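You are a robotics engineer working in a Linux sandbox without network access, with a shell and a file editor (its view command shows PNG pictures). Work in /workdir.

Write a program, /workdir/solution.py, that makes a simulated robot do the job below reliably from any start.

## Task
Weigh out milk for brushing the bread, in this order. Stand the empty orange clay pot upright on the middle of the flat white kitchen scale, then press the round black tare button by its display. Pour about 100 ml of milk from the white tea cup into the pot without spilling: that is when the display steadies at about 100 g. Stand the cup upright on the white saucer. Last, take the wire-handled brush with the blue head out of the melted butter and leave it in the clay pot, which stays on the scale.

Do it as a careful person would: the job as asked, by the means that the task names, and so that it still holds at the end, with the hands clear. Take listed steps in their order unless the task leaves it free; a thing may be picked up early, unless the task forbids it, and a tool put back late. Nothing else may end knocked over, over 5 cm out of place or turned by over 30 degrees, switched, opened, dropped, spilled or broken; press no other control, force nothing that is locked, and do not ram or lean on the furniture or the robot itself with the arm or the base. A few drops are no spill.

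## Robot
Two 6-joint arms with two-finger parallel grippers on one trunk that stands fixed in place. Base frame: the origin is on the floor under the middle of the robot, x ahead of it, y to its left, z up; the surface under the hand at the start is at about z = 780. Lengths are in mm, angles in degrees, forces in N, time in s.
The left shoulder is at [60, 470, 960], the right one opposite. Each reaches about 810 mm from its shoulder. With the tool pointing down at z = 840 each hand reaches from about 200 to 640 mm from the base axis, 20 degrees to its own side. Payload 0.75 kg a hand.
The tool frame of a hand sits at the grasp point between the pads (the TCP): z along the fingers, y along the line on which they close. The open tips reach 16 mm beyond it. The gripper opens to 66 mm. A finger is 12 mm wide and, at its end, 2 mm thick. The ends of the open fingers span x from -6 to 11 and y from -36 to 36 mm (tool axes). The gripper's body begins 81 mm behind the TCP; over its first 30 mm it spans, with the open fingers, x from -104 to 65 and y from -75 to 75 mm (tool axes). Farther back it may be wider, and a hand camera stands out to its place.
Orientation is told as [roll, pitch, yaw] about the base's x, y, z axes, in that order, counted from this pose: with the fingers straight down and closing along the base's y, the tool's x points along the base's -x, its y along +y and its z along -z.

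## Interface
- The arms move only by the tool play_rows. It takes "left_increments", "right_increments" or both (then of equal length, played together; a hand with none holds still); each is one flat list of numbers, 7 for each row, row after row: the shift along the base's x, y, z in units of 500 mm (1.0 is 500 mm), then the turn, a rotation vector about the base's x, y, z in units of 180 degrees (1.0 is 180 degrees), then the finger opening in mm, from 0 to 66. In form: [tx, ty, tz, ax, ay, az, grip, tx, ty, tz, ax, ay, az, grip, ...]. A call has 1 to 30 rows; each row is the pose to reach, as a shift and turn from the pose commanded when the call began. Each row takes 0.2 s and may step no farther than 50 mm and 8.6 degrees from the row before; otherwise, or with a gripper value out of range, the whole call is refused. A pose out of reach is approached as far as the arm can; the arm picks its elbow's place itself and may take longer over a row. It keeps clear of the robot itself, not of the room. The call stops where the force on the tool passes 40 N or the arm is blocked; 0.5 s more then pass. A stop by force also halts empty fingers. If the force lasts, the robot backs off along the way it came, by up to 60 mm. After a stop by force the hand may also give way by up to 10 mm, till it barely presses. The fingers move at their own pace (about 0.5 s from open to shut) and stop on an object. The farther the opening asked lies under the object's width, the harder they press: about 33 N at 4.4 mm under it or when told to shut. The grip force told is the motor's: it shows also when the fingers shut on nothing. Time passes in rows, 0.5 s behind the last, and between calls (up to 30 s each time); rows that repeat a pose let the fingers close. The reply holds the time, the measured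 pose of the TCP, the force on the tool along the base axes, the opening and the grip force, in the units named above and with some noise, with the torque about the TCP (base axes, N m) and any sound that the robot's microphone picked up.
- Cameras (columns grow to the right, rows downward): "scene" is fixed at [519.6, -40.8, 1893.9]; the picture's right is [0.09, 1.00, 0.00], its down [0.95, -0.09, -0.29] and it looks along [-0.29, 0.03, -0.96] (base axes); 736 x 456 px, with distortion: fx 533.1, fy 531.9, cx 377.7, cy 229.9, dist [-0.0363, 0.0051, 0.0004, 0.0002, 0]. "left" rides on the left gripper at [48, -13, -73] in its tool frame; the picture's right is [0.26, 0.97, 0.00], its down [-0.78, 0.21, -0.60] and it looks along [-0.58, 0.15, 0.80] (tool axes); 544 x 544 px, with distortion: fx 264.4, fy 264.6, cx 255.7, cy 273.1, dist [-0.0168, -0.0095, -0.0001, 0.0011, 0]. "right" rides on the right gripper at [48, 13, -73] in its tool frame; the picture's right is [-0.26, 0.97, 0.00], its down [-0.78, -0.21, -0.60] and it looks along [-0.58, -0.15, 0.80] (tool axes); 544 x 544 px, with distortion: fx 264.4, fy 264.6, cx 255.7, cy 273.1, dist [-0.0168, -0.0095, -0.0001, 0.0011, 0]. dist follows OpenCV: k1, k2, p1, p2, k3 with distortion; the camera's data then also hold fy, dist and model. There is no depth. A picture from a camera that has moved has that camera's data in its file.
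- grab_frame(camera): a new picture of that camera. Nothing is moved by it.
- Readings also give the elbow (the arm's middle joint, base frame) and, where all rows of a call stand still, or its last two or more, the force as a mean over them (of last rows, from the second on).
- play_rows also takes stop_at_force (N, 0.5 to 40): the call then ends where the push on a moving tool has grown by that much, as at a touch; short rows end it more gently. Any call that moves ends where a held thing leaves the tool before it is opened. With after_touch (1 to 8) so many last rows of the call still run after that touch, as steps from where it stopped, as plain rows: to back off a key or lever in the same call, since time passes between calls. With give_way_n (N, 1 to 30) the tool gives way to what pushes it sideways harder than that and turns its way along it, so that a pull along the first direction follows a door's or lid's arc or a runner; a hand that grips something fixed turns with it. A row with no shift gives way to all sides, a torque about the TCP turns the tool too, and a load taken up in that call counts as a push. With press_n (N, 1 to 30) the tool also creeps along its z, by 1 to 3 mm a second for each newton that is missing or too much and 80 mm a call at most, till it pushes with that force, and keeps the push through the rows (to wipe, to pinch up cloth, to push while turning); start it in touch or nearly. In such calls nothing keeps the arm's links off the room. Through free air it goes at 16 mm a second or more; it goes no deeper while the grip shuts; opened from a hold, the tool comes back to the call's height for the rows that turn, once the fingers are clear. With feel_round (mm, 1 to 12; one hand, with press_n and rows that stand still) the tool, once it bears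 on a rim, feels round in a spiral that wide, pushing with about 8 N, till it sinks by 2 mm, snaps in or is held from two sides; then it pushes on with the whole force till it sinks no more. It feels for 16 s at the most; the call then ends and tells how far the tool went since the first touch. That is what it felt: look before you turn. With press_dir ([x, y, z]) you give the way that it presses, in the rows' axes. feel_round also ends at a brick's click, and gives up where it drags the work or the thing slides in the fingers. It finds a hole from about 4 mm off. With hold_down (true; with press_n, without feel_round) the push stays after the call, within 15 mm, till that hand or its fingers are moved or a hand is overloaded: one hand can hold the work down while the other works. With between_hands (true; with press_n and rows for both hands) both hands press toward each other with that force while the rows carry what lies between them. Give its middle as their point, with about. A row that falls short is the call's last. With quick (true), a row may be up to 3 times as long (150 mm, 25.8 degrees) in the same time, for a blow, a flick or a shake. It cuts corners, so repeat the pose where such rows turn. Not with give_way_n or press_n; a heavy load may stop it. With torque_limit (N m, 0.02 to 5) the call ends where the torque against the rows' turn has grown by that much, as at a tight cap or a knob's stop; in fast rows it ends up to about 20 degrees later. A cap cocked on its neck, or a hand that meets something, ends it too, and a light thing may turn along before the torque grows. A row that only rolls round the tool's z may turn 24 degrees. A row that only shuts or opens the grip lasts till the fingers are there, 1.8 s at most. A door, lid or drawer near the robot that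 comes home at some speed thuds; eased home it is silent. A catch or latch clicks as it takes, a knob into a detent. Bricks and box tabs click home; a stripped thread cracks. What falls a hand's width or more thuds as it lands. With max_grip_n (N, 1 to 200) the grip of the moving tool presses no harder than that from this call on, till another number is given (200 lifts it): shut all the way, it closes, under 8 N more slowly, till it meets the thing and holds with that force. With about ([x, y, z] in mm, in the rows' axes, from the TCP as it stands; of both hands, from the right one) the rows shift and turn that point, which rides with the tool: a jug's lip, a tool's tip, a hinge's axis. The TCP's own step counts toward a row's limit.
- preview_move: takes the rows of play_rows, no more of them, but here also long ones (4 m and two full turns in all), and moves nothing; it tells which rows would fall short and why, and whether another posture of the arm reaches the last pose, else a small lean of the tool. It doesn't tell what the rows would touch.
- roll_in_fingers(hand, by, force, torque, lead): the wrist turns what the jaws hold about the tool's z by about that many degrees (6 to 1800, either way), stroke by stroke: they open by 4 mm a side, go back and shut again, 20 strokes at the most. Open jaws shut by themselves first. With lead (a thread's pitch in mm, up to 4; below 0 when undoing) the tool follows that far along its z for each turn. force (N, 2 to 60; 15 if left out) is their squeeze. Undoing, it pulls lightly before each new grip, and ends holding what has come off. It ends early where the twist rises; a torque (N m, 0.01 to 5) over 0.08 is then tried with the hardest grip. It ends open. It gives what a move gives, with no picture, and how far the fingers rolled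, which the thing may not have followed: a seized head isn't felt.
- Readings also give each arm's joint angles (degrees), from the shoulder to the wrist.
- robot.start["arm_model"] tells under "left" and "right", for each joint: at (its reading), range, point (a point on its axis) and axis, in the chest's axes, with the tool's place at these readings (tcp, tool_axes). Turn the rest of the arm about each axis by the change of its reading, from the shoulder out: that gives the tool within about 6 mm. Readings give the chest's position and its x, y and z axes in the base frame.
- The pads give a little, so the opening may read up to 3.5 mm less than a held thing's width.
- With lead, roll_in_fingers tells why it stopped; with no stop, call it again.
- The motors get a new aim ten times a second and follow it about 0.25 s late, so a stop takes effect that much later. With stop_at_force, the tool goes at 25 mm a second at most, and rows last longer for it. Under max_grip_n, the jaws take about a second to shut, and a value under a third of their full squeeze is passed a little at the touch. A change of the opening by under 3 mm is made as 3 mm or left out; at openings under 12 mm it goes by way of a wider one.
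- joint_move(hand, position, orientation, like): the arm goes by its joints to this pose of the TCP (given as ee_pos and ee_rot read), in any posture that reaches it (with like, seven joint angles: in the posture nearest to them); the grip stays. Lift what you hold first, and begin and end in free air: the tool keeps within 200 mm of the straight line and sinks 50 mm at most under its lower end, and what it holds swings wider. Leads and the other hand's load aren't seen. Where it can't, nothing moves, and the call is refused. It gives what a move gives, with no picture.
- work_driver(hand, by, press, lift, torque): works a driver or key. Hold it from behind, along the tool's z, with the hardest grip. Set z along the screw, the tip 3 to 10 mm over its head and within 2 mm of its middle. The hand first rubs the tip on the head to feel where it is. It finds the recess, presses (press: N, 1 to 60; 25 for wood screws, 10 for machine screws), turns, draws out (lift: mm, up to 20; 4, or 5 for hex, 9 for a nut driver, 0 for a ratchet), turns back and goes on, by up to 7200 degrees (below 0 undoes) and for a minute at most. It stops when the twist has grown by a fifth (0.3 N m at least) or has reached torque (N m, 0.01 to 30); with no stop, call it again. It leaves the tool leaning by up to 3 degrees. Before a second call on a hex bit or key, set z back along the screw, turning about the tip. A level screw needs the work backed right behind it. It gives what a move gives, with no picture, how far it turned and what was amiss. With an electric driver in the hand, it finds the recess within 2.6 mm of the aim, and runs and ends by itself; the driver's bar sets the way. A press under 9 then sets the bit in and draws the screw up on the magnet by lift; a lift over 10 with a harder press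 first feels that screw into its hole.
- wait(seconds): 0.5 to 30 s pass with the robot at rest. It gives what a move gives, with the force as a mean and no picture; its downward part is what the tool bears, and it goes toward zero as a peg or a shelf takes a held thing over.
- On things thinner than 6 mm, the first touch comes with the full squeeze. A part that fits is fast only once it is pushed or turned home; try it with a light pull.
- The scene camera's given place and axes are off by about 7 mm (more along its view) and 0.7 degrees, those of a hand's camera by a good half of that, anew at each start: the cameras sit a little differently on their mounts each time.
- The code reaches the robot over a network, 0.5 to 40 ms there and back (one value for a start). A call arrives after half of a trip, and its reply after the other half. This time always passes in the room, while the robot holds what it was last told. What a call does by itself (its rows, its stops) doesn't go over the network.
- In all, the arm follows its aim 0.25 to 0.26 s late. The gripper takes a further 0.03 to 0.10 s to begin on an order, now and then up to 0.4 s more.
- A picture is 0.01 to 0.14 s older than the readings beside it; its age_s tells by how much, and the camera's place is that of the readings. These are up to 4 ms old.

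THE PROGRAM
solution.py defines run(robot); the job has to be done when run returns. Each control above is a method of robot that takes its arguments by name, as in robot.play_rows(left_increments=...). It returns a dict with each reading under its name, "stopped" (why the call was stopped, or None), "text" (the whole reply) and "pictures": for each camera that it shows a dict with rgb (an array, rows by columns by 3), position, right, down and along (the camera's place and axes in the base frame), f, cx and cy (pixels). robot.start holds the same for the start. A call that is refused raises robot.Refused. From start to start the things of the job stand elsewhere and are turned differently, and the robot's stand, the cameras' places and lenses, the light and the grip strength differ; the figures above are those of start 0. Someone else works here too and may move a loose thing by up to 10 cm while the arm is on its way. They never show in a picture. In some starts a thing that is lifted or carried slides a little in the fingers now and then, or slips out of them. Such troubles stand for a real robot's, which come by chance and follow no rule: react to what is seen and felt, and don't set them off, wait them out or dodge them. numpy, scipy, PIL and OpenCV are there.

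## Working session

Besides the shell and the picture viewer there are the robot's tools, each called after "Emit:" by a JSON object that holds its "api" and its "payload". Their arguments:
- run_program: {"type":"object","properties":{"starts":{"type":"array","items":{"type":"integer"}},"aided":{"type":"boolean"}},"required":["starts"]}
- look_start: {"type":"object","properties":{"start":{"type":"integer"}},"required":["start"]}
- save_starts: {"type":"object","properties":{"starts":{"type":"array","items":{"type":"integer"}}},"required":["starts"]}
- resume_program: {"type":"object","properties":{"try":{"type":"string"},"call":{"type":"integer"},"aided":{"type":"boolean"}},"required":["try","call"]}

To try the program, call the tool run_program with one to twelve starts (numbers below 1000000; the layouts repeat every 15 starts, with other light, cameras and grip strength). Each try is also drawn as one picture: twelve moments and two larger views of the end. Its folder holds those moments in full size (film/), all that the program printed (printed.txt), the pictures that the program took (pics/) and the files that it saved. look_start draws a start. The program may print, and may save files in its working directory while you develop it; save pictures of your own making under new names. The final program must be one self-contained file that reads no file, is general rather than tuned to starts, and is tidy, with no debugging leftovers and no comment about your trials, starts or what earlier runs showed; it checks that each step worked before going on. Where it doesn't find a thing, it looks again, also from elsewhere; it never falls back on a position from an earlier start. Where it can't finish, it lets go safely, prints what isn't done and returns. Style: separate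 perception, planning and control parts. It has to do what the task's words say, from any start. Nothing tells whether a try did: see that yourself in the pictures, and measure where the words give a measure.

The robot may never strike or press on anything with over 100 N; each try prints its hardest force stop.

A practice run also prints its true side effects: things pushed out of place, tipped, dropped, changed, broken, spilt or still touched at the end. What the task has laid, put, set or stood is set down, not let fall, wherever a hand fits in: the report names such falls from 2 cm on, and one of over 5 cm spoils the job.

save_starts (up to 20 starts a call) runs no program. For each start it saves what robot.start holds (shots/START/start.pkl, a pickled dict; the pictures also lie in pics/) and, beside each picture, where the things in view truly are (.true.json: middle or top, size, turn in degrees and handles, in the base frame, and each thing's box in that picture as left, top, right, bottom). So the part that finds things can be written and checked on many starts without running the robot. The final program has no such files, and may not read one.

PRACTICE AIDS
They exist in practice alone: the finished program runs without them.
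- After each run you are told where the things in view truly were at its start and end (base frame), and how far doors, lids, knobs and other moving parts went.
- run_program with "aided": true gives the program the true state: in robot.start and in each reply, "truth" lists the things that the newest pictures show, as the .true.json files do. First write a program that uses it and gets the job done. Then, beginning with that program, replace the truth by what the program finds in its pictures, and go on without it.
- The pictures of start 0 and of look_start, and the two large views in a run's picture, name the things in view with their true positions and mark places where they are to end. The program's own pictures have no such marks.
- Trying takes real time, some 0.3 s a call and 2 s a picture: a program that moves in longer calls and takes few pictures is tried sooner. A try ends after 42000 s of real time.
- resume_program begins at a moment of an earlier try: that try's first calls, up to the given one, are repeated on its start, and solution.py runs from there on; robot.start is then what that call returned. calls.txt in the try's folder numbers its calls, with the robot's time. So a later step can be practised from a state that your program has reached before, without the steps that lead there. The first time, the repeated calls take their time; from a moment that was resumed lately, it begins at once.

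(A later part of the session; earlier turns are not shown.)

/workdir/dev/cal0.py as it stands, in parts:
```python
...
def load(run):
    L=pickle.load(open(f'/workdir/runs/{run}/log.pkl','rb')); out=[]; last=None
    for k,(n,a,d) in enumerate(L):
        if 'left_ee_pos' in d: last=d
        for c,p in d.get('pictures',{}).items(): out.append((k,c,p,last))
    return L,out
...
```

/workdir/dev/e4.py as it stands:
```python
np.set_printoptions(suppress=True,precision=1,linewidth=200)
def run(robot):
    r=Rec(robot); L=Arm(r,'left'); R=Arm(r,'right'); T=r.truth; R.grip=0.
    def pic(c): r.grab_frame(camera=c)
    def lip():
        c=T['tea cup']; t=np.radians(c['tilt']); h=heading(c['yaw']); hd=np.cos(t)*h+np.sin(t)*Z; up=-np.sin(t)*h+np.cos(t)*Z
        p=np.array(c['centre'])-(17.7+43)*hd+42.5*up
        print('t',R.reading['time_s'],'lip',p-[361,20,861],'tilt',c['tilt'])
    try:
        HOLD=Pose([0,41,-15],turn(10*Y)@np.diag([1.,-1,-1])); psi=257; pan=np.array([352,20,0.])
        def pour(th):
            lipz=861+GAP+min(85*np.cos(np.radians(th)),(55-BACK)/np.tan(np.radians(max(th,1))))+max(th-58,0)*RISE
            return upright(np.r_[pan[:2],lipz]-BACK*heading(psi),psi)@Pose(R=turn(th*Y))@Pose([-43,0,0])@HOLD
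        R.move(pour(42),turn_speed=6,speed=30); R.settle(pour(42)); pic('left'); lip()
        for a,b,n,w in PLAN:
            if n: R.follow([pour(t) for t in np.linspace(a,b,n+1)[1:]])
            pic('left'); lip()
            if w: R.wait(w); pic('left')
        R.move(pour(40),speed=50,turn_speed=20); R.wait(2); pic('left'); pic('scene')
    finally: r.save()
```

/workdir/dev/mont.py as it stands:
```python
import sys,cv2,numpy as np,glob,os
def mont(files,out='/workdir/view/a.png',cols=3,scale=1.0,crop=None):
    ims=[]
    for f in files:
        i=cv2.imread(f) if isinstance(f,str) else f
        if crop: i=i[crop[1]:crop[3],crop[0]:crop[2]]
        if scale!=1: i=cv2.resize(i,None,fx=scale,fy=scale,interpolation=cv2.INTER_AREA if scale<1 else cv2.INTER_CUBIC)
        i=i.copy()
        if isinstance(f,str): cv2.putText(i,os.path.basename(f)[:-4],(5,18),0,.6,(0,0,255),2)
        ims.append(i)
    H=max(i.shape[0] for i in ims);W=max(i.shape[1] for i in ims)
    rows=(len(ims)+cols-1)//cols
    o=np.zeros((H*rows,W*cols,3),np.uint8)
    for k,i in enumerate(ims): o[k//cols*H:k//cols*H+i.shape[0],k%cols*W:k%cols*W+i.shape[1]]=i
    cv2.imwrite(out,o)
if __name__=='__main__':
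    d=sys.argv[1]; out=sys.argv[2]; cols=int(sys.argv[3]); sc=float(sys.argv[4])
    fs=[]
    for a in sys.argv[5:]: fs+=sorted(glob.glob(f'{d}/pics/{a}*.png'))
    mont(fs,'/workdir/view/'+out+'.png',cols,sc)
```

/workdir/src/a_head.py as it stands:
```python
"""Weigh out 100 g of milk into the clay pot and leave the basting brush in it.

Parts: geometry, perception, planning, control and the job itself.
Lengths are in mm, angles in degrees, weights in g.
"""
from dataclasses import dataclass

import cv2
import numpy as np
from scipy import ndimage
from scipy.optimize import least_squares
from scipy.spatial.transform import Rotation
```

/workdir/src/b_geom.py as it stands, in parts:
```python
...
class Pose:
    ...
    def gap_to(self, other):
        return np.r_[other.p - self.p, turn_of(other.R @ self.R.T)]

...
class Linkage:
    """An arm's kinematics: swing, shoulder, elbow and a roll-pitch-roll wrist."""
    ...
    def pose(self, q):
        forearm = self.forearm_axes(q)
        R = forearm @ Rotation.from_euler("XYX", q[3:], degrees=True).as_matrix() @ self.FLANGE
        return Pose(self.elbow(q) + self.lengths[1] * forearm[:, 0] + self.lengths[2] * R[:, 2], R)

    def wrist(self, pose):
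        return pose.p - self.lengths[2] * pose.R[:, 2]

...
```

Emit:
{"api": "resume_program", "payload": {"try": "runs/005_start0", "call": 81, "aided": true}}

```text
start 0: the program ran to its end; ended at 153 s after 16 calls; force stops 0; side effects: tea cup tipped; tea cup is still touched; picture: runs/006_start0/film.png
truly, at the start (base frame, mm): clay pot middle [272.0, 298.0, 812.0], turned -71.0 degrees; kitchen scale pan top [360.0, 18.0, 798.0], turned 0.0 degrees; kitchen scale tare button middle [415.0, -86.0, 799.0], slid to -0.0 (shut 0.0, open 2.0); tea cup middle [322.0, -221.0, 823.0], turned -83.0 degrees; saucer top [377.0, -440.0, 784.0], turned 20.0 degrees; basting brush middle [509.0, 250.0, 831.0], turned 44.0 degrees; kitchen scale middle [360.0, 0.0, 789.0], turned 0.0 degrees; melted butter bowl middle [480.0, 220.0, 802.0], turned -90.0 degrees; bell pepper strip middle [504.0, 58.0, 811.0], turned 83.0 degrees; bell pepper strip middle [513.0, 36.0, 805.0], turned -47.0 degrees; bell pepper strip middle [511.0, 63.0, 803.0], turned -111.0 degrees; bell pepper strip middle [512.0, 75.0, 808.0], turned 56.0 degrees; bell pepper strip middle [518.0, 57.0, 805.0], turned 66.0 degrees; bell pepper strip middle [521.0, 46.0, 800.0], turned 109.0 degrees; bell pepper strip middle [532.0, 62.0, 809.0], turned -106.0 degrees; bell pepper strip middle [536.0, 42.0, 801.0], turned 20.0 degrees
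truly, at the end (base frame, mm): clay pot middle [361.0, 20.0, 830.0], turned -69.0 degrees; kitchen scale tare button middle [415.0, -86.0, 799.0], slid to -0.0 (shut 0.0, open 2.0); tea cup middle [377.0, 97.0, 939.0], turned 76.0 degrees; saucer top [377.0, -440.0, 784.0], turned 20.0 degrees; basting brush middle [509.0, 250.0, 831.0], turned 44.0 degrees; kitchen scale middle [360.0, 0.0, 789.0], turned 0.0 degrees; bell pepper strip middle [504.0, 58.0, 811.0], turned 83.0 degrees; bell pepper strip middle [512.0, 75.0, 808.0], turned 56.0 degrees; bell pepper strip middle [511.0, 63.0, 803.0], turned -111.0 degrees; bell pepper strip middle [513.0, 36.0, 805.0], turned -47.0 degrees; bell pepper strip middle [518.0, 57.0, 805.0], turned 66.0 degrees; bell pepper strip middle [532.0, 62.0, 809.0], turned -106.0 degrees; bell pepper strip middle [521.0, 46.0, 800.0], turned 109.0 degrees; bell pepper strip middle [537.0, 51.0, 804.0], turned -173.0 degrees; bell pepper strip middle [525.0, 66.0, 795.0], turned 48.0 degrees; bell pepper strip middle [536.0, 42.0, 801.0], turned 20.0 degrees
truly, parts that move: kitchen scale tare button slides from 0 (shut) to 2 (open) mm: -0 at the start, -0 to 1.4 on the way, -0 at the end
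t 141.8 lip [ 0.2  5.8 64.7] tilt 43
t 143.9 lip [ 6.5  9.8 51. ] tilt 58
t 146.3 lip [ 8.7 11.6 63.4] tilt 72
```

```bash
cd /workdir && ls runs runs/006_start0/pics | tr '\n' ' ' && python3 dev/mont.py runs/006_start0 a 3 1.0 '*_left' '*_scene'
```

```text
runs: 002_start0 003_start0 004_start0 005_start0 006_start0  runs/006_start0/pics: 110_left.json 110_left.png 112_left.json 112_left.png 115_left.json 115_left.png 117_left.json 117_left.png 120_left.json 120_left.png 121_scene.json 121_scene.png 
```

View /workdir/view/a.png

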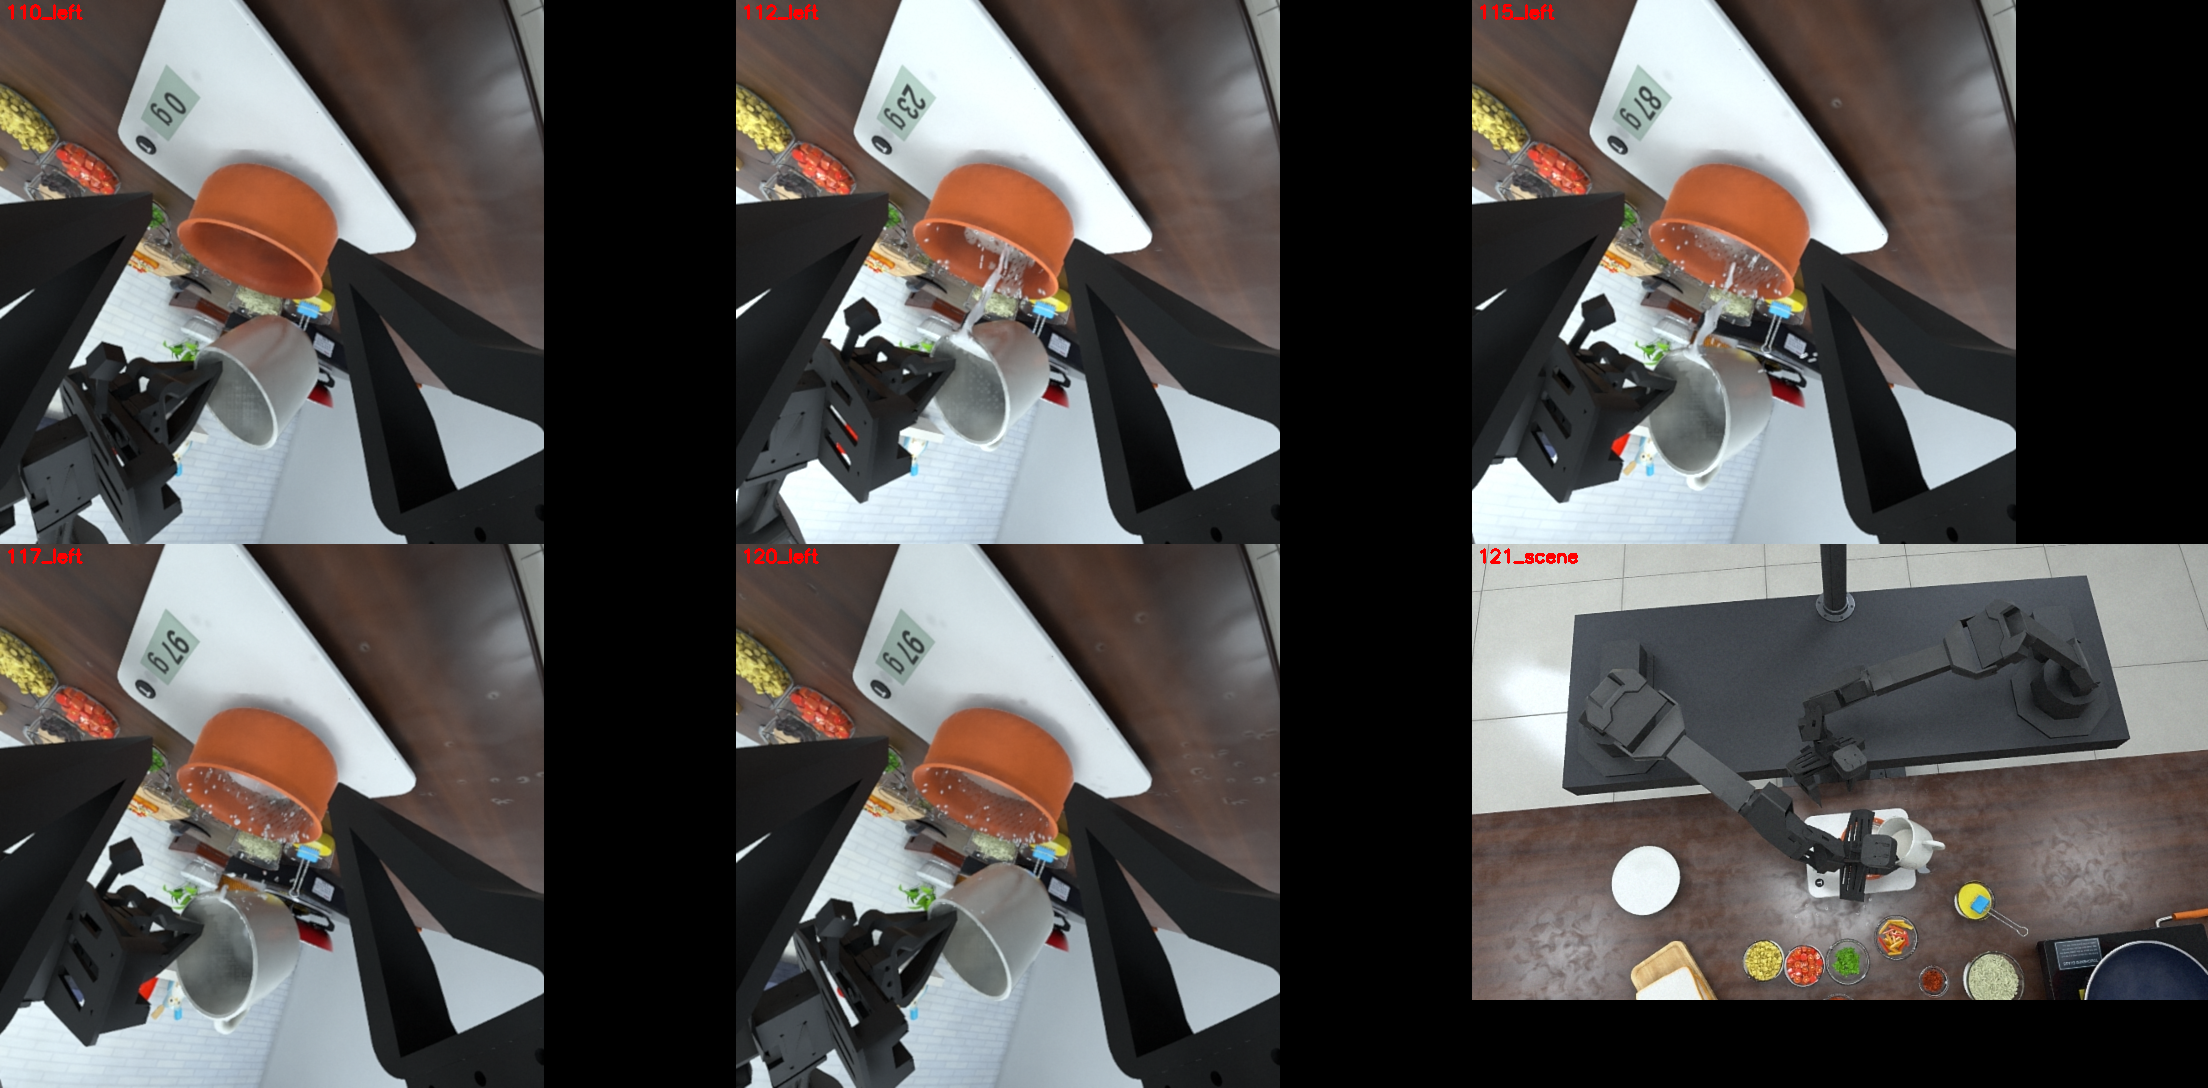

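```bash
cd /workdir && cat > dev/mk.sh <<'E'
#!/bin/bash
cd /workdir; cat src/a_head.py src/b_geom.py src/e_ctrl.py dev/model.py dev/rec.py $1 > solution.py; echo "$2" >> solution.py
E
chmod +x dev/mk.sh; dev/mk.sh dev/e4.py "GAP=6;BACK=22;RISE=2.5;PLAN=[(t-2,t,3,2) for t in range(46,66,2)]"
```

```text
(no output)
```

Emit:
{"api": "resume_program", "payload": {"try": "runs/005_start0", "call": 81, "aided": true}}

```text
start 0: the program ran to its end; ended at 184 s after 50 calls; force stops 0; side effects: tea cup tipped; spilled 12 ml or g; tea cup is still touched; something was spilt; picture: runs/007_start0/film.png
truly, at the start (base frame, mm): clay pot middle [272.0, 298.0, 812.0], turned -71.0 degrees; kitchen scale pan top [360.0, 18.0, 798.0], turned 0.0 degrees; kitchen scale tare button middle [415.0, -86.0, 799.0], slid to -0.0 (shut 0.0, open 2.0); tea cup middle [322.0, -221.0, 823.0], turned -83.0 degrees; saucer top [377.0, -440.0, 784.0], turned 20.0 degrees; basting brush middle [509.0, 250.0, 831.0], turned 44.0 degrees; kitchen scale middle [360.0, 0.0, 789.0], turned 0.0 degrees; melted butter bowl middle [480.0, 220.0, 802.0], turned -90.0 degrees; bell pepper strip middle [504.0, 58.0, 811.0], turned 83.0 degrees; bell pepper strip middle [513.0, 36.0, 805.0], turned -47.0 degrees; bell pepper strip middle [511.0, 63.0, 803.0], turned -111.0 degrees; bell pepper strip middle [512.0, 75.0, 808.0], turned 56.0 degrees; bell pepper strip middle [518.0, 57.0, 805.0], turned 66.0 degrees; bell pepper strip middle [521.0, 46.0, 800.0], turned 109.0 degrees; bell pepper strip middle [532.0, 62.0, 809.0], turned -106.0 degrees; bell pepper strip middle [536.0, 42.0, 801.0], turned 20.0 degrees
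truly, at the end (base frame, mm): clay pot middle [361.0, 20.0, 830.0], turned -69.0 degrees; kitchen scale tare button middle [415.0, -86.0, 799.0], slid to -0.0 (shut 0.0, open 2.0); tea cup middle [381.0, 110.0, 910.0], turned 76.0 degrees; saucer top [377.0, -440.0, 784.0], turned 20.0 degrees; basting brush middle [509.0, 250.0, 831.0], turned 44.0 degrees; bell pepper strip middle [504.0, 58.0, 811.0], turned 83.0 degrees; kitchen scale middle [360.0, 0.0, 789.0], turned 0.0 degrees; bell pepper strip middle [512.0, 75.0, 808.0], turned 56.0 degrees; bell pepper strip middle [511.0, 63.0, 803.0], turned -111.0 degrees; bell pepper strip middle [518.0, 57.0, 805.0], turned 66.0 degrees; bell pepper strip middle [532.0, 62.0, 809.0], turned -106.0 degrees; bell pepper strip middle [521.0, 46.0, 800.0], turned 109.0 degrees; bell pepper strip middle [537.0, 51.0, 804.0], turned -173.0 degrees; bell pepper strip middle [539.0, 75.0, 804.0], turned -176.0 degrees; bell pepper strip middle [537.0, 59.0, 800.0], turned 117.0 degrees; bell pepper bowl middle [535.0, 54.0, 799.0], turned -90.0 degrees
truly, parts that move: kitchen scale tare button slides from 0 (shut) to 2 (open) mm: -0 at the start, -0 to -0 on the way, -0 at the end
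t 142.2 lip [ 5.2 20.8 37.7] tilt 43
t 143.3 lip [ 3.2 22.  29.6] tilt 47
t 147.0 lip [ 5.7 23.6 29.8] tilt 50
t 150.7 lip [ 6.9 23.2 32.3] tilt 52
t 154.3 lip [ 7.1 22.  28.9] tilt 54
t 158.0 lip [ 8.3 22.9 32.4] tilt 56
t 161.7 lip [10.6 23.3 32.9] tilt 59
t 165.4 lip [ 9.9 24.4 34.5] tilt 61
t 169.0 lip [ 9.  24.9 36.4] tilt 62
t 172.7 lip [10.5 23.7 34.9] tilt 65
t 176.3 lip [ 9.6 24.4 38.8] tilt 66
```

```bash
cd /workdir && python3 - <<'E'
import sys; sys.path.insert(0,'dev')
from mont import mont
import glob
fs=sorted(glob.glob('runs/007_start0/pics/*left.png'))
print(len(fs))
mont([fs[i] for i in (5,6,7,8,11,12,19,21)],'view/a.png',4,1.1,crop=(100,40,544,440))
E
```

```text
22
```

View /workdir/view/a.png

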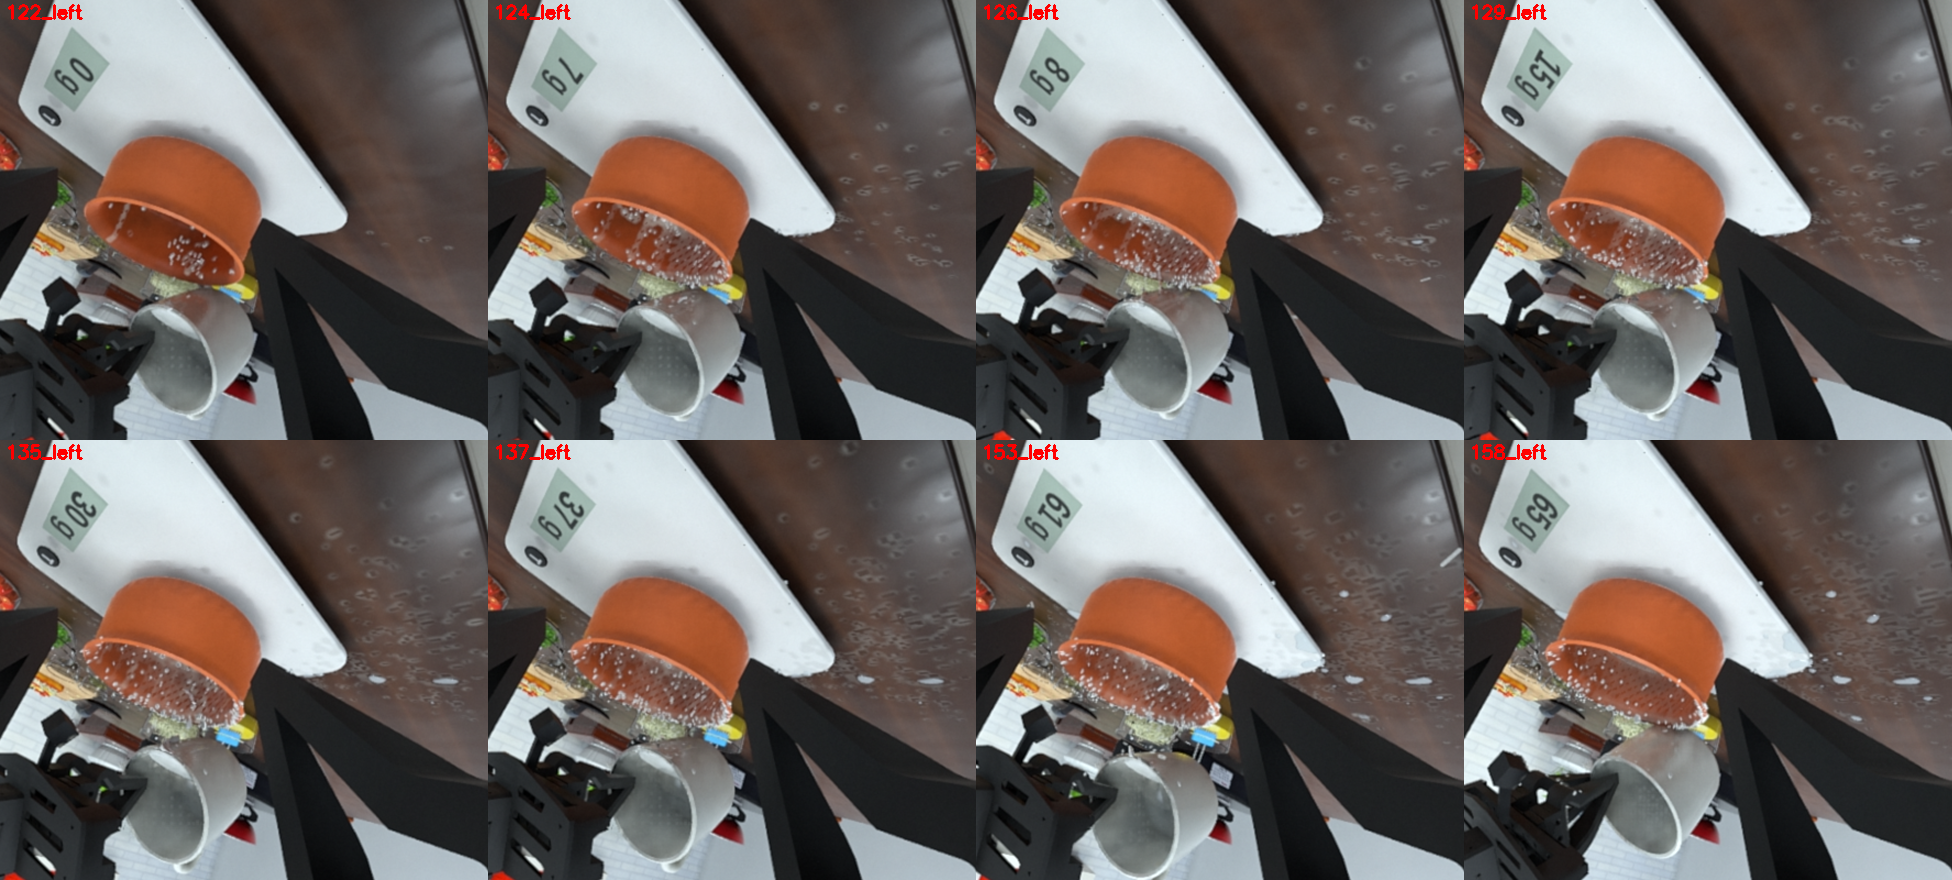

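```bash
cd /workdir && dev/mk.sh dev/e4.py "GAP=0;BACK=-22;RISE=1.0;PLAN=[(t-2,t,3,2) for t in range(46,66,2)]"
```

```text
(no output)
```

Emit:
{"api": "resume_program", "payload": {"try": "runs/005_start0", "call": 81, "aided": true}}

```text
start 0: the program ran to its end; ended at 177 s after 46 calls; force stops 0; side effects: tea cup tipped; spilled 8 ml or g; tea cup is still touched; something was spilt; picture: runs/008_start0/film.png
truly, at the start (base frame, mm): clay pot middle [272.0, 298.0, 812.0], turned -71.0 degrees; kitchen scale pan top [360.0, 18.0, 798.0], turned 0.0 degrees; kitchen scale tare button middle [415.0, -86.0, 799.0], slid to -0.0 (shut 0.0, open 2.0); tea cup middle [322.0, -221.0, 823.0], turned -83.0 degrees; saucer top [377.0, -440.0, 784.0], turned 20.0 degrees; basting brush middle [509.0, 250.0, 831.0], turned 44.0 degrees; kitchen scale middle [360.0, 0.0, 789.0], turned 0.0 degrees; melted butter bowl middle [480.0, 220.0, 802.0], turned -90.0 degrees; bell pepper strip middle [504.0, 58.0, 811.0], turned 83.0 degrees; bell pepper strip middle [513.0, 36.0, 805.0], turned -47.0 degrees; bell pepper strip middle [511.0, 63.0, 803.0], turned -111.0 degrees; bell pepper strip middle [512.0, 75.0, 808.0], turned 56.0 degrees; bell pepper strip middle [518.0, 57.0, 805.0], turned 66.0 degrees; bell pepper strip middle [521.0, 46.0, 800.0], turned 109.0 degrees; bell pepper strip middle [532.0, 62.0, 809.0], turned -106.0 degrees; bell pepper strip middle [536.0, 42.0, 801.0], turned 20.0 degrees
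truly, at the end (base frame, mm): clay pot middle [361.0, 20.0, 830.0], turned -69.0 degrees; kitchen scale tare button middle [415.0, -86.0, 799.0], slid to -0.0 (shut 0.0, open 2.0); tea cup middle [370.0, 68.0, 918.0], turned 75.0 degrees; saucer top [377.0, -440.0, 784.0], turned 20.0 degrees; basting brush middle [509.0, 250.0, 831.0], turned 44.0 degrees; kitchen scale middle [360.0, 0.0, 789.0], turned 0.0 degrees; bell pepper strip middle [504.0, 58.0, 811.0], turned 83.0 degrees; bell pepper strip middle [513.0, 36.0, 805.0], turned -47.0 degrees; bell pepper strip middle [512.0, 75.0, 808.0], turned 56.0 degrees; bell pepper strip middle [511.0, 63.0, 803.0], turned -111.0 degrees; bell pepper strip middle [518.0, 57.0, 805.0], turned 66.0 degrees; bell pepper strip middle [521.0, 46.0, 800.0], turned 109.0 degrees; bell pepper strip middle [532.0, 62.0, 809.0], turned -106.0 degrees; bell pepper strip middle [537.0, 51.0, 804.0], turned -173.0 degrees; bell pepper strip middle [536.0, 42.0, 801.0], turned 20.0 degrees; bell pepper bowl middle [535.0, 54.0, 799.0], turned -90.0 degrees
truly, parts that move: kitchen scale tare button slides from 0 (shut) to 2 (open) mm: -0 at the start, -0 to -0 on the way, -0 at the end
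t 135.7 lip [ -5.7 -21.   59.4] tilt 44
t 136.8 lip [ -6.5 -20.1  57.3] tilt 48
t 140.5 lip [ -5.3 -18.4  58.8] tilt 50
t 144.1 lip [ -3.  -20.4  56.1] tilt 53
t 147.8 lip [ -1.8 -19.6  55.7] tilt 55
t 151.4 lip [ -1.7 -19.1  55.4] tilt 56
t 155.1 lip [ -1.4 -17.7  49.9] tilt 59
t 158.7 lip [ -0.2 -18.2  44.7] tilt 60
t 162.4 lip [ -0.8 -19.5  45.2] tilt 63
t 166.0 lip [  1.3 -18.9  47.1] tilt 64
t 169.7 lip [  2.7 -18.9  45.8] tilt 66
```

```bash
cd /workdir && python3 - <<'E'
import sys; sys.path.insert(0,'dev')
from mont import mont
import glob
fs=sorted(glob.glob('runs/008_start0/pics/*left.png'))
print(len(fs))
mont([fs[i] for i in (5,7,9,11,13,15,19,21)],'view/a.png',4,1.0,crop=(100,40,544,440))
E
```

```text
22
```

View /workdir/view/a.png

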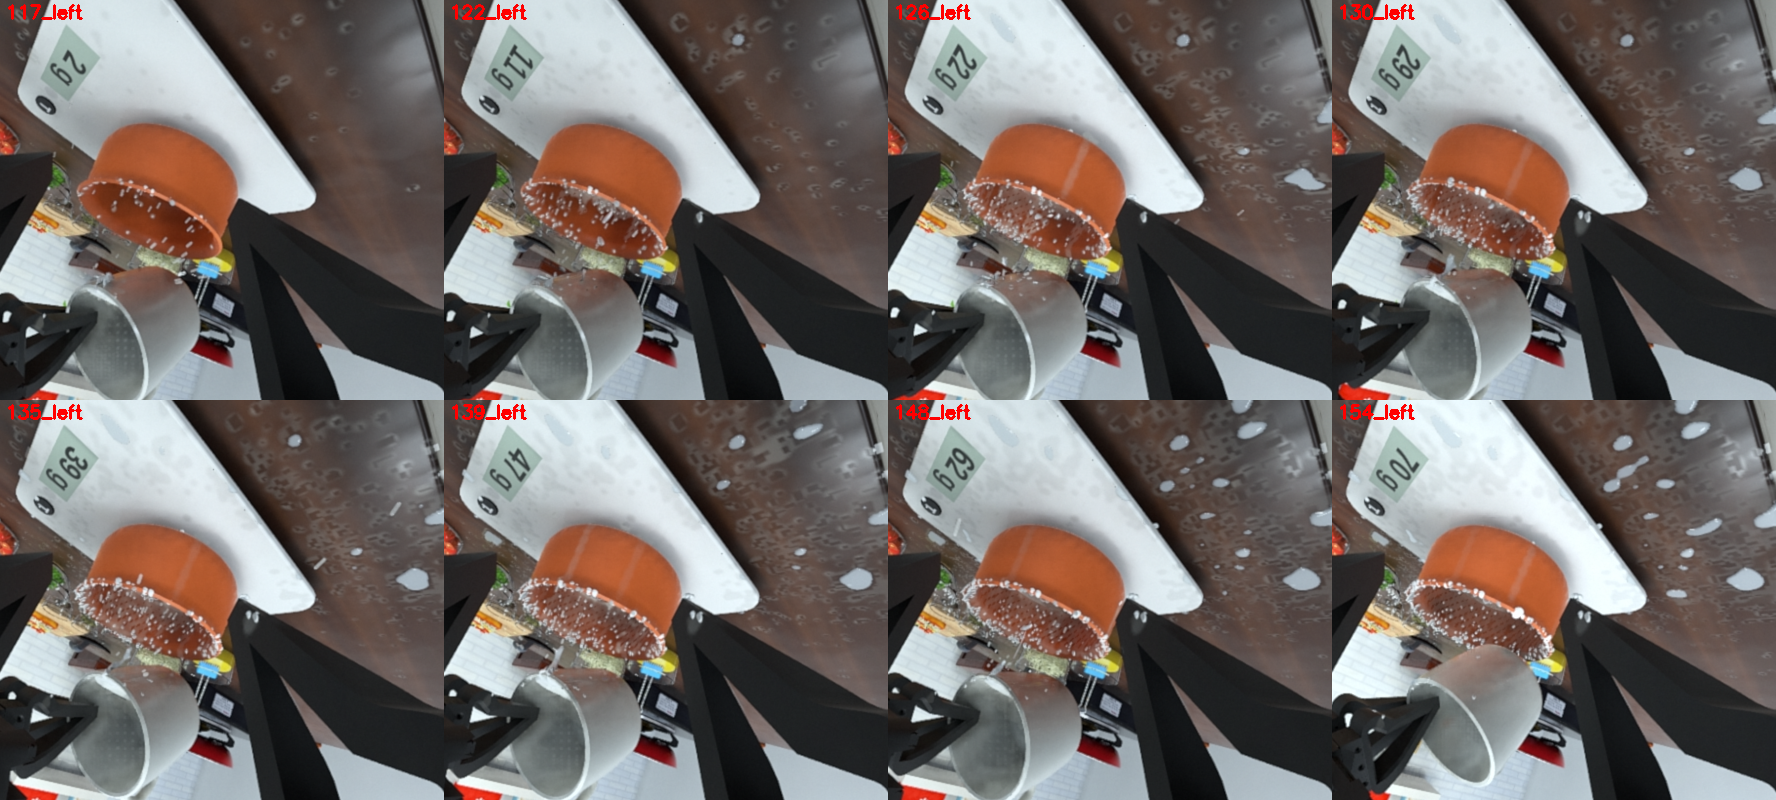

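```bash
cd /workdir/dev && cat > d1.py <<'E'
from cal0 import *
import PIL
from PIL import Image,ImageFont,ImageDraw
print(PIL.__version__)
def quad(rgb):
    f=cv2.GaussianBlur(rgb.astype(np.float32),(0,0),.8)
    g=(f[...,1]-f[...,0])/(f[...,1]+20); 
    m=((g>.085)&(f[...,1]>f[...,2])&(f[...,1]>110)).astype(np.uint8); m[160:]=0; m[:,:130]=0; m[:,220:]=0
    m=cv2.morphologyEx(m,cv2.MORPH_CLOSE,np.ones((5,5))); n,l,st,_=cv2.connectedComponentsWithStats(m); k=1+st[1:,4].argmax()
    h=cv2.convexHull(np.argwhere(l==k)[:,::-1].astype(np.float32)); return cv2.approxPolyN(h,4).reshape(4,2)
L,P=load('005_start0')
P=[p for p in P if p[1]=='left' and p[0]>=82]
q=np.median([sorted(quad(p[2]['rgb']).tolist(),key=lambda v:v[1]) for p in P[:12]],axis=0); print(q)
top,a,b,bot=q
src=np.float32([top,a,bot,b]) 
ims=[]
for k,c,p,l in P[17:]:
    H=cv2.getPerspectiveTransform(src,np.float32([[10,110],[10,10],[250,10],[250,110]]))
    ims.append(cv2.warpPerspective(p['rgb'][:,:,::-1],H,(260,120),flags=cv2.INTER_CUBIC))
f=ImageFont.load_default(80)
for t,s in(('0 g',0),('24 g',0),('19 g',1),('73 g',2),('56 g',3)):
    im=Image.new('RGB',(260,120),(180,200,180)); ImageDraw.Draw(im).text((130,60),t,font=f,fill=0,anchor='mm',stroke_width=s); ims.append(np.array(im))
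mont(ims,cols=7)
E
python3 d1.py; fc-list | head; find / -name "*.ttf" -o -name "*.otf" 2>/dev/null | head
```

```text
12.3.0
[[165.36975861  64.27009964]
 [199.37464905  97.31357956]
 [140.15898132 118.20943832]
 [167.41718292 140.4415741 ]]
```

View /workdir/view/a.png

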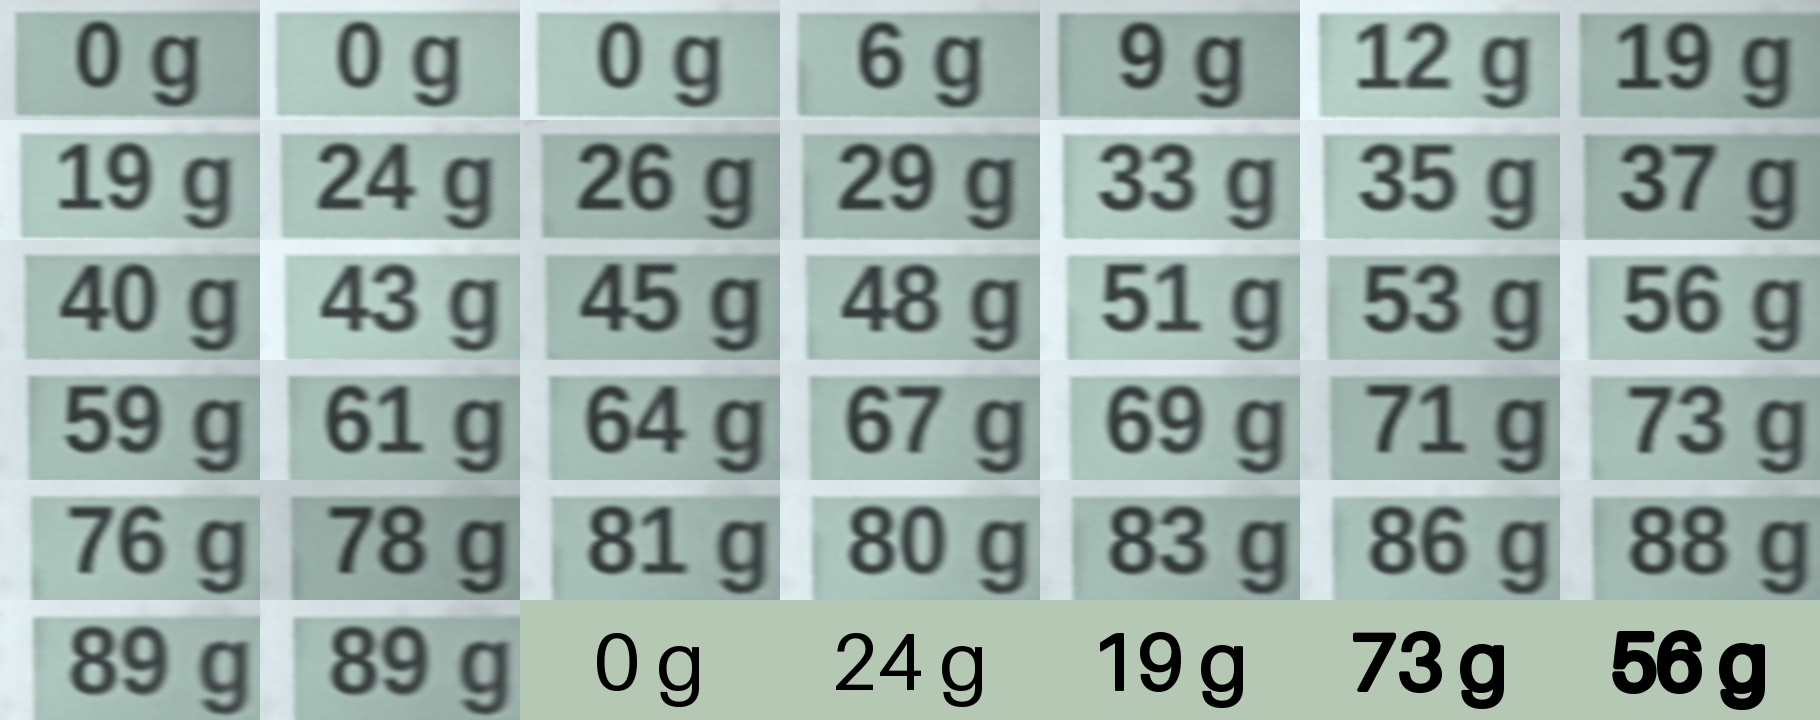

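```bash
cd /workdir/dev && cat lag2.py | head -8; cat > fr.py <<'E'
import pickle,glob
exec(open('/workdir/src/a_head.py').read()); exec(open('/workdir/src/b_geom.py').read())
np.set_printoptions(suppress=True,precision=2,linewidth=200)
S=pickle.load(open('/workdir/shots/0/start.pkl','rb'))
K={h:Linkage(S['arm_model'][h],np.array(S['chest position'])) for h in('left','right')}
def jac(k,q):
    p=k.pose(q); return np.array([p.gap_to(k.pose(q+1e-3*e))/1e-3 for e in np.eye(6)]).T*np.r_[[180/np.pi/1000]*3,1,1,1][:,None]
if __name__=='__main__':
  rows=[]
  for run in sorted(glob.glob('/workdir/runs/00[4-8]*')):
    L=pickle.load(open(run+'/log.pkl','rb'))
    for i,(n,a,d) in enumerate(L):
        if n!='play_rows': continue
        for h in('left','right'):
            if h+'_increments' not in a: continue
            q=np.array(d[h+'_joint angles'])[[0,1,3,4,5,6]]; J=jac(K[h],q); w=np.r_[d[h+'_force'],d[h+'_wrist_torque']]
            span=np.linalg.norm(K[h].wrist(K[h].pose(q))-K[h].shoulder)
            rows.append((run[-10:-7],i,h,d[h+'_grip_width'],span,q,J.T@w,w))
  T=np.array([r[6] for r in rows if r[3]>60])
  print('empty: pct 2/25/50/75/98'); print(np.percentile(T,[2,25,50,75,98],axis=0))
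  T=np.array([r[6] for r in rows if 2<r[3]<6 and r[2]=='right']); print('cup');print(np.percentile(T,[2,25,50,75,98],axis=0))
  for r in sorted(rows,key=lambda r:-np.linalg.norm(r[7][:3]))[:14]: print(r[:4],'span %.0f'%r[4],r[5].round(),'tau',r[6],'F %.0f'%np.linalg.norm(r[7][:3]))
E
python3 fr.py
```

```text
import sys,pickle
exec(open('../src/a_head.py').read()+open('../src/b_geom.py').read())
np.set_printoptions(suppress=True,precision=1,linewidth=200,formatter={'float':lambda v:'%5.1f'%v})
def hist(run,h):
    L=pickle.load(open(f'/workdir/runs/{run}/log.pkl','rb')); S=L[0][2]
    K=Linkage(S['arm_model'][h],np.array(S['chest position']))
    rd=lambda d:Pose(d[h+'_ee_pos'],Rotation.from_euler('xyz',d[h+'_ee_rot'],degrees=True).as_matrix()@FINGERS_DOWN)
    c=fingers_down(S[h+'_ee_pos']); out=[]; q0=K.joints(rd(S)); c0=K.joints(c)
empty: pct 2/25/50/75/98
[[-4.   -2.05 -5.03 -3.14 -3.76 -0.08]
 [-0.46 -0.51 -2.1  -0.32 -1.24 -0.03]
 [-0.01 -0.   -0.72 -0.03 -0.34 -0.  ]
 [ 0.48  0.63  1.63  0.18  0.52  0.03]
 [ 5.53  4.08  6.39  1.85  4.33  0.11]]
cup
[[-1.65 -2.81 -3.61 -0.88 -3.5  -0.28]
 [-0.71 -0.42 -1.83 -0.26 -1.31 -0.24]
 [-0.17  1.96 -1.28 -0.07 -0.48 -0.12]
 [ 0.3   4.11  2.58  0.05  0.44 -0.04]
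 [ 1.72  6.61  7.43  0.31  5.83  0.05]]
('004', 73, 'right', 4.4) span 588 [ 53.  47.  39.  13.  70. -31.] tau [ 1.56  5.94  8.96 -0.56  6.83 -0.12] F 36
('004', 82, 'right', 4.4) span 585 [ 53.  46.  42.  14.  69. -32.] tau [ 1.53  5.41  8.76 -0.36  6.62 -0.01] F 35
('004', 75, 'right', 4.4) span 586 [ 53.  47.  40.  14.  70. -31.] tau [-1.14 -0.02 -5.48 -0.03 -6.01 -0.05] F 34
('005', 209, 'right', 3.2) span 337 [ -4.   7. 124.  11.  42. -59.] tau [-1.2  -8.03 -3.56 -0.21  1.38 -0.07] F 28
('004', 72, 'right', 4.4) span 585 [ 53.  46.  41.  13.  69. -31.] tau [ 0.37  4.52  7.25 -0.79  5.72 -0.1 ] F 28
('005', 97, 'right', 3.2) span 502 [ 50.  33.  79.  49.  28. -63.] tau [-1.59  4.73 -2.55 -0.17 -2.48 -0.26] F 27
('005', 90, 'right', 3.2) span 508 [ 50.  33.  77.  43.  30. -57.] tau [-2.01  3.52 -3.38 -0.13 -2.88 -0.25] F 27
('007', 11, 'right', 3.0) span 491 [ 51.  36.  83.  75.  23. -89.] tau [-1.76  5.45 -1.7  -0.13 -1.98 -0.27] F 26
('007', 19, 'right', 3.0) span 480 [  50.   36.   86.   92.   23. -106.] tau [-1.44  6.56 -0.64 -0.17 -2.28 -0.26] F 25
('005', 34, 'right', 66.0) span 542 [47. 37. 64. -0. 79. 17.] tau [-0.47  2.35  6.79 -0.06  4.59 -0.02] F 25
('008', 1, 'right', 3.0) span 471 [ 49.  28.  89.  57.  26. -72.] tau [-1.02  4.55 -2.54 -0.05 -2.08 -0.26] F 25
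('005', 103, 'right', 3.2) span 495 [ 50.  32.  82.  57.  26. -71.] tau [-1.24  5.45 -1.53 -0.23 -2.39 -0.25] F 24
('005', 196, 'right', 3.0) span 490 [ 48.  26.  83.  30.  39. -46.] tau [-1.21  3.57 -3.4   0.12 -3.48  0.01] F 24
('007', 15, 'right', 3.0) span 486 [ 50.  36.  84.  84.  23. -98.] tau [-0.91  6.   -0.88 -0.18 -2.07 -0.26] F 24
```

```bash
cd /workdir && python3 dev/mont.py runs/005_start0 b 4 .8 029_left 035_left 017_left 076_right 085_right 229_right 236_right 243_right
```

```text
(no output)
```

View /workdir/view/b.png

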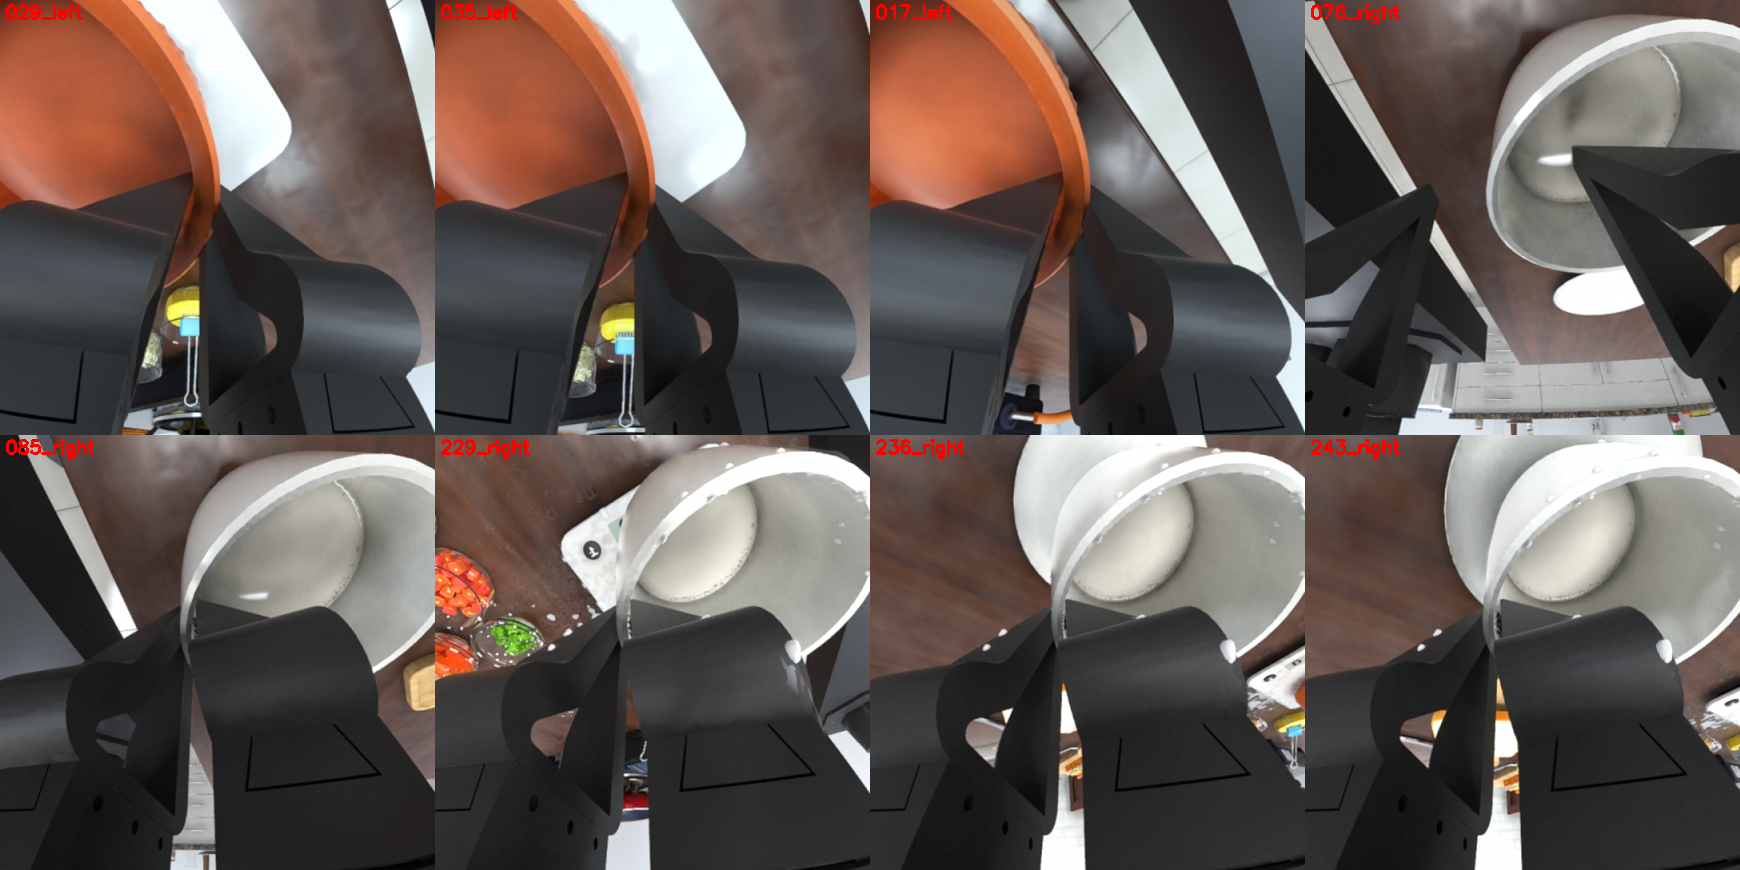

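```bash
cd /workdir/dev && cat > fr2.py <<'E'
from fr import *
rows=[]
for run in sorted(glob.glob('/workdir/runs/00[3-8]*')):
    L=pickle.load(open(run+'/log.pkl','rb')); last=L[0][2]
    for i,(n,a,d) in enumerate(L):
        if 'left_ee_pos' not in d: continue
        for h in('left','right'):
            if n=='play_rows' and h+'_increments' in a and not d['stopped']:
                q=np.array(d[h+'_joint angles'])[[0,1,3,4,5,6]]; q0=np.array(last[h+'_joint angles'])[[0,1,3,4,5,6]]
                if d[h+'_ee_pos'][2]>875: rows.append((h,d[h+'_grip_width'],q,q-q0,np.r_[d[h+'_force'],d[h+'_wrist_torque']]))
        last=d
print(len(rows))
for name,lw in(('lam',None),):
  for wr in(0,.3,1,3,10):
    for lam in(1e-4,.01,.03,.1):
        A=[];b=[]
        for h,w,q,dq,W in rows:
            if (np.abs(dq[:3])<.5).any(): continue
            J=jac(K[h],q)*np.r_[1,1,1,wr,wr,wr][:,None]; M=np.linalg.solve(J@J.T+lam**2*np.eye(6),J)[:3]
            A.append(np.c_[M*np.sign(dq),np.array([0,0,1.])*(2<w<6)]); b.append(W[:3])
        A=np.concatenate(A);b=np.concatenate(b); x=np.linalg.lstsq(A,b,rcond=None)[0]
        print(wr,lam,len(b)//3,x,'rms %.2f of %.2f'%(np.std(A@x-b),np.std(b)))
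E
python3 fr2.py
```

```text
171
0 0.0001 49 [-1.04e+00 -1.11e+00 -3.71e+00 -2.20e+00 -2.44e-01  7.62e+09 -4.94e+00] rms 7.24 of 9.45
0 0.01 49 [-1.04e+00 -1.11e+00 -3.72e+00 -2.20e+00 -2.44e-01  7.64e+09 -4.94e+00] rms 7.24 of 9.45
0 0.03 49 [-1.04e+00 -1.14e+00 -3.76e+00 -2.22e+00 -2.49e-01  7.82e+09 -4.93e+00] rms 7.24 of 9.45
0 0.1 49 [-1.08e+00 -1.44e+00 -4.16e+00 -2.39e+00 -2.93e-01  9.82e+09 -4.90e+00] rms 7.25 of 9.45
0.3 0.0001 49 [-0.63 -1.37 -1.2  -0.88  0.09  0.35 -4.51] rms 7.20 of 9.45
0.3 0.01 49 [-0.63 -1.38 -1.22 -0.91  0.09  0.35 -4.52] rms 7.21 of 9.45
0.3 0.03 49 [-0.67 -1.42 -1.32 -1.17  0.11  0.39 -4.59] rms 7.24 of 9.45
0.3 0.1 49 [-1.12 -1.71 -2.05 -4.53  0.03  0.47 -5.11] rms 7.34 of 9.45
1 0.0001 49 [-0.63 -1.37 -1.2  -0.88  0.09  0.35 -4.51] rms 7.20 of 9.45
1 0.01 49 [-0.62 -1.37 -1.22 -0.88  0.09  0.34 -4.51] rms 7.21 of 9.45
1 0.03 49 [-0.57 -1.41 -1.29 -0.87  0.11  0.28 -4.55] rms 7.23 of 9.45
1 0.1 49 [-0.57 -1.69 -1.82 -1.47  0.11  0.25 -4.86] rms 7.45 of 9.45
3 0.0001 49 [-0.63 -1.37 -1.2  -0.88  0.09  0.35 -4.51] rms 7.20 of 9.45
3 0.01 49 [-0.62 -1.37 -1.21 -0.88  0.09  0.34 -4.51] rms 7.21 of 9.45
3 0.03 49 [-0.57 -1.41 -1.28 -0.85  0.11  0.28 -4.54] rms 7.23 of 9.45
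3 0.1 49 [-0.46 -1.69 -1.8  -1.14  0.12  0.14 -4.81] rms 7.45 of 9.45
10 0.0001 49 [-0.63 -1.37 -1.2  -0.88  0.09  0.35 -4.51] rms 7.20 of 9.45
10 0.01 49 [-0.62 -1.37 -1.21 -0.88  0.09  0.34 -4.51] rms 7.21 of 9.45
10 0.03 49 [-0.56 -1.41 -1.28 -0.85  0.11  0.27 -4.54] rms 7.23 of 9.45
10 0.1 49 [-0.45 -1.69 -1.8  -1.1   0.12  0.12 -4.81] rms 7.46 of 9.45
```

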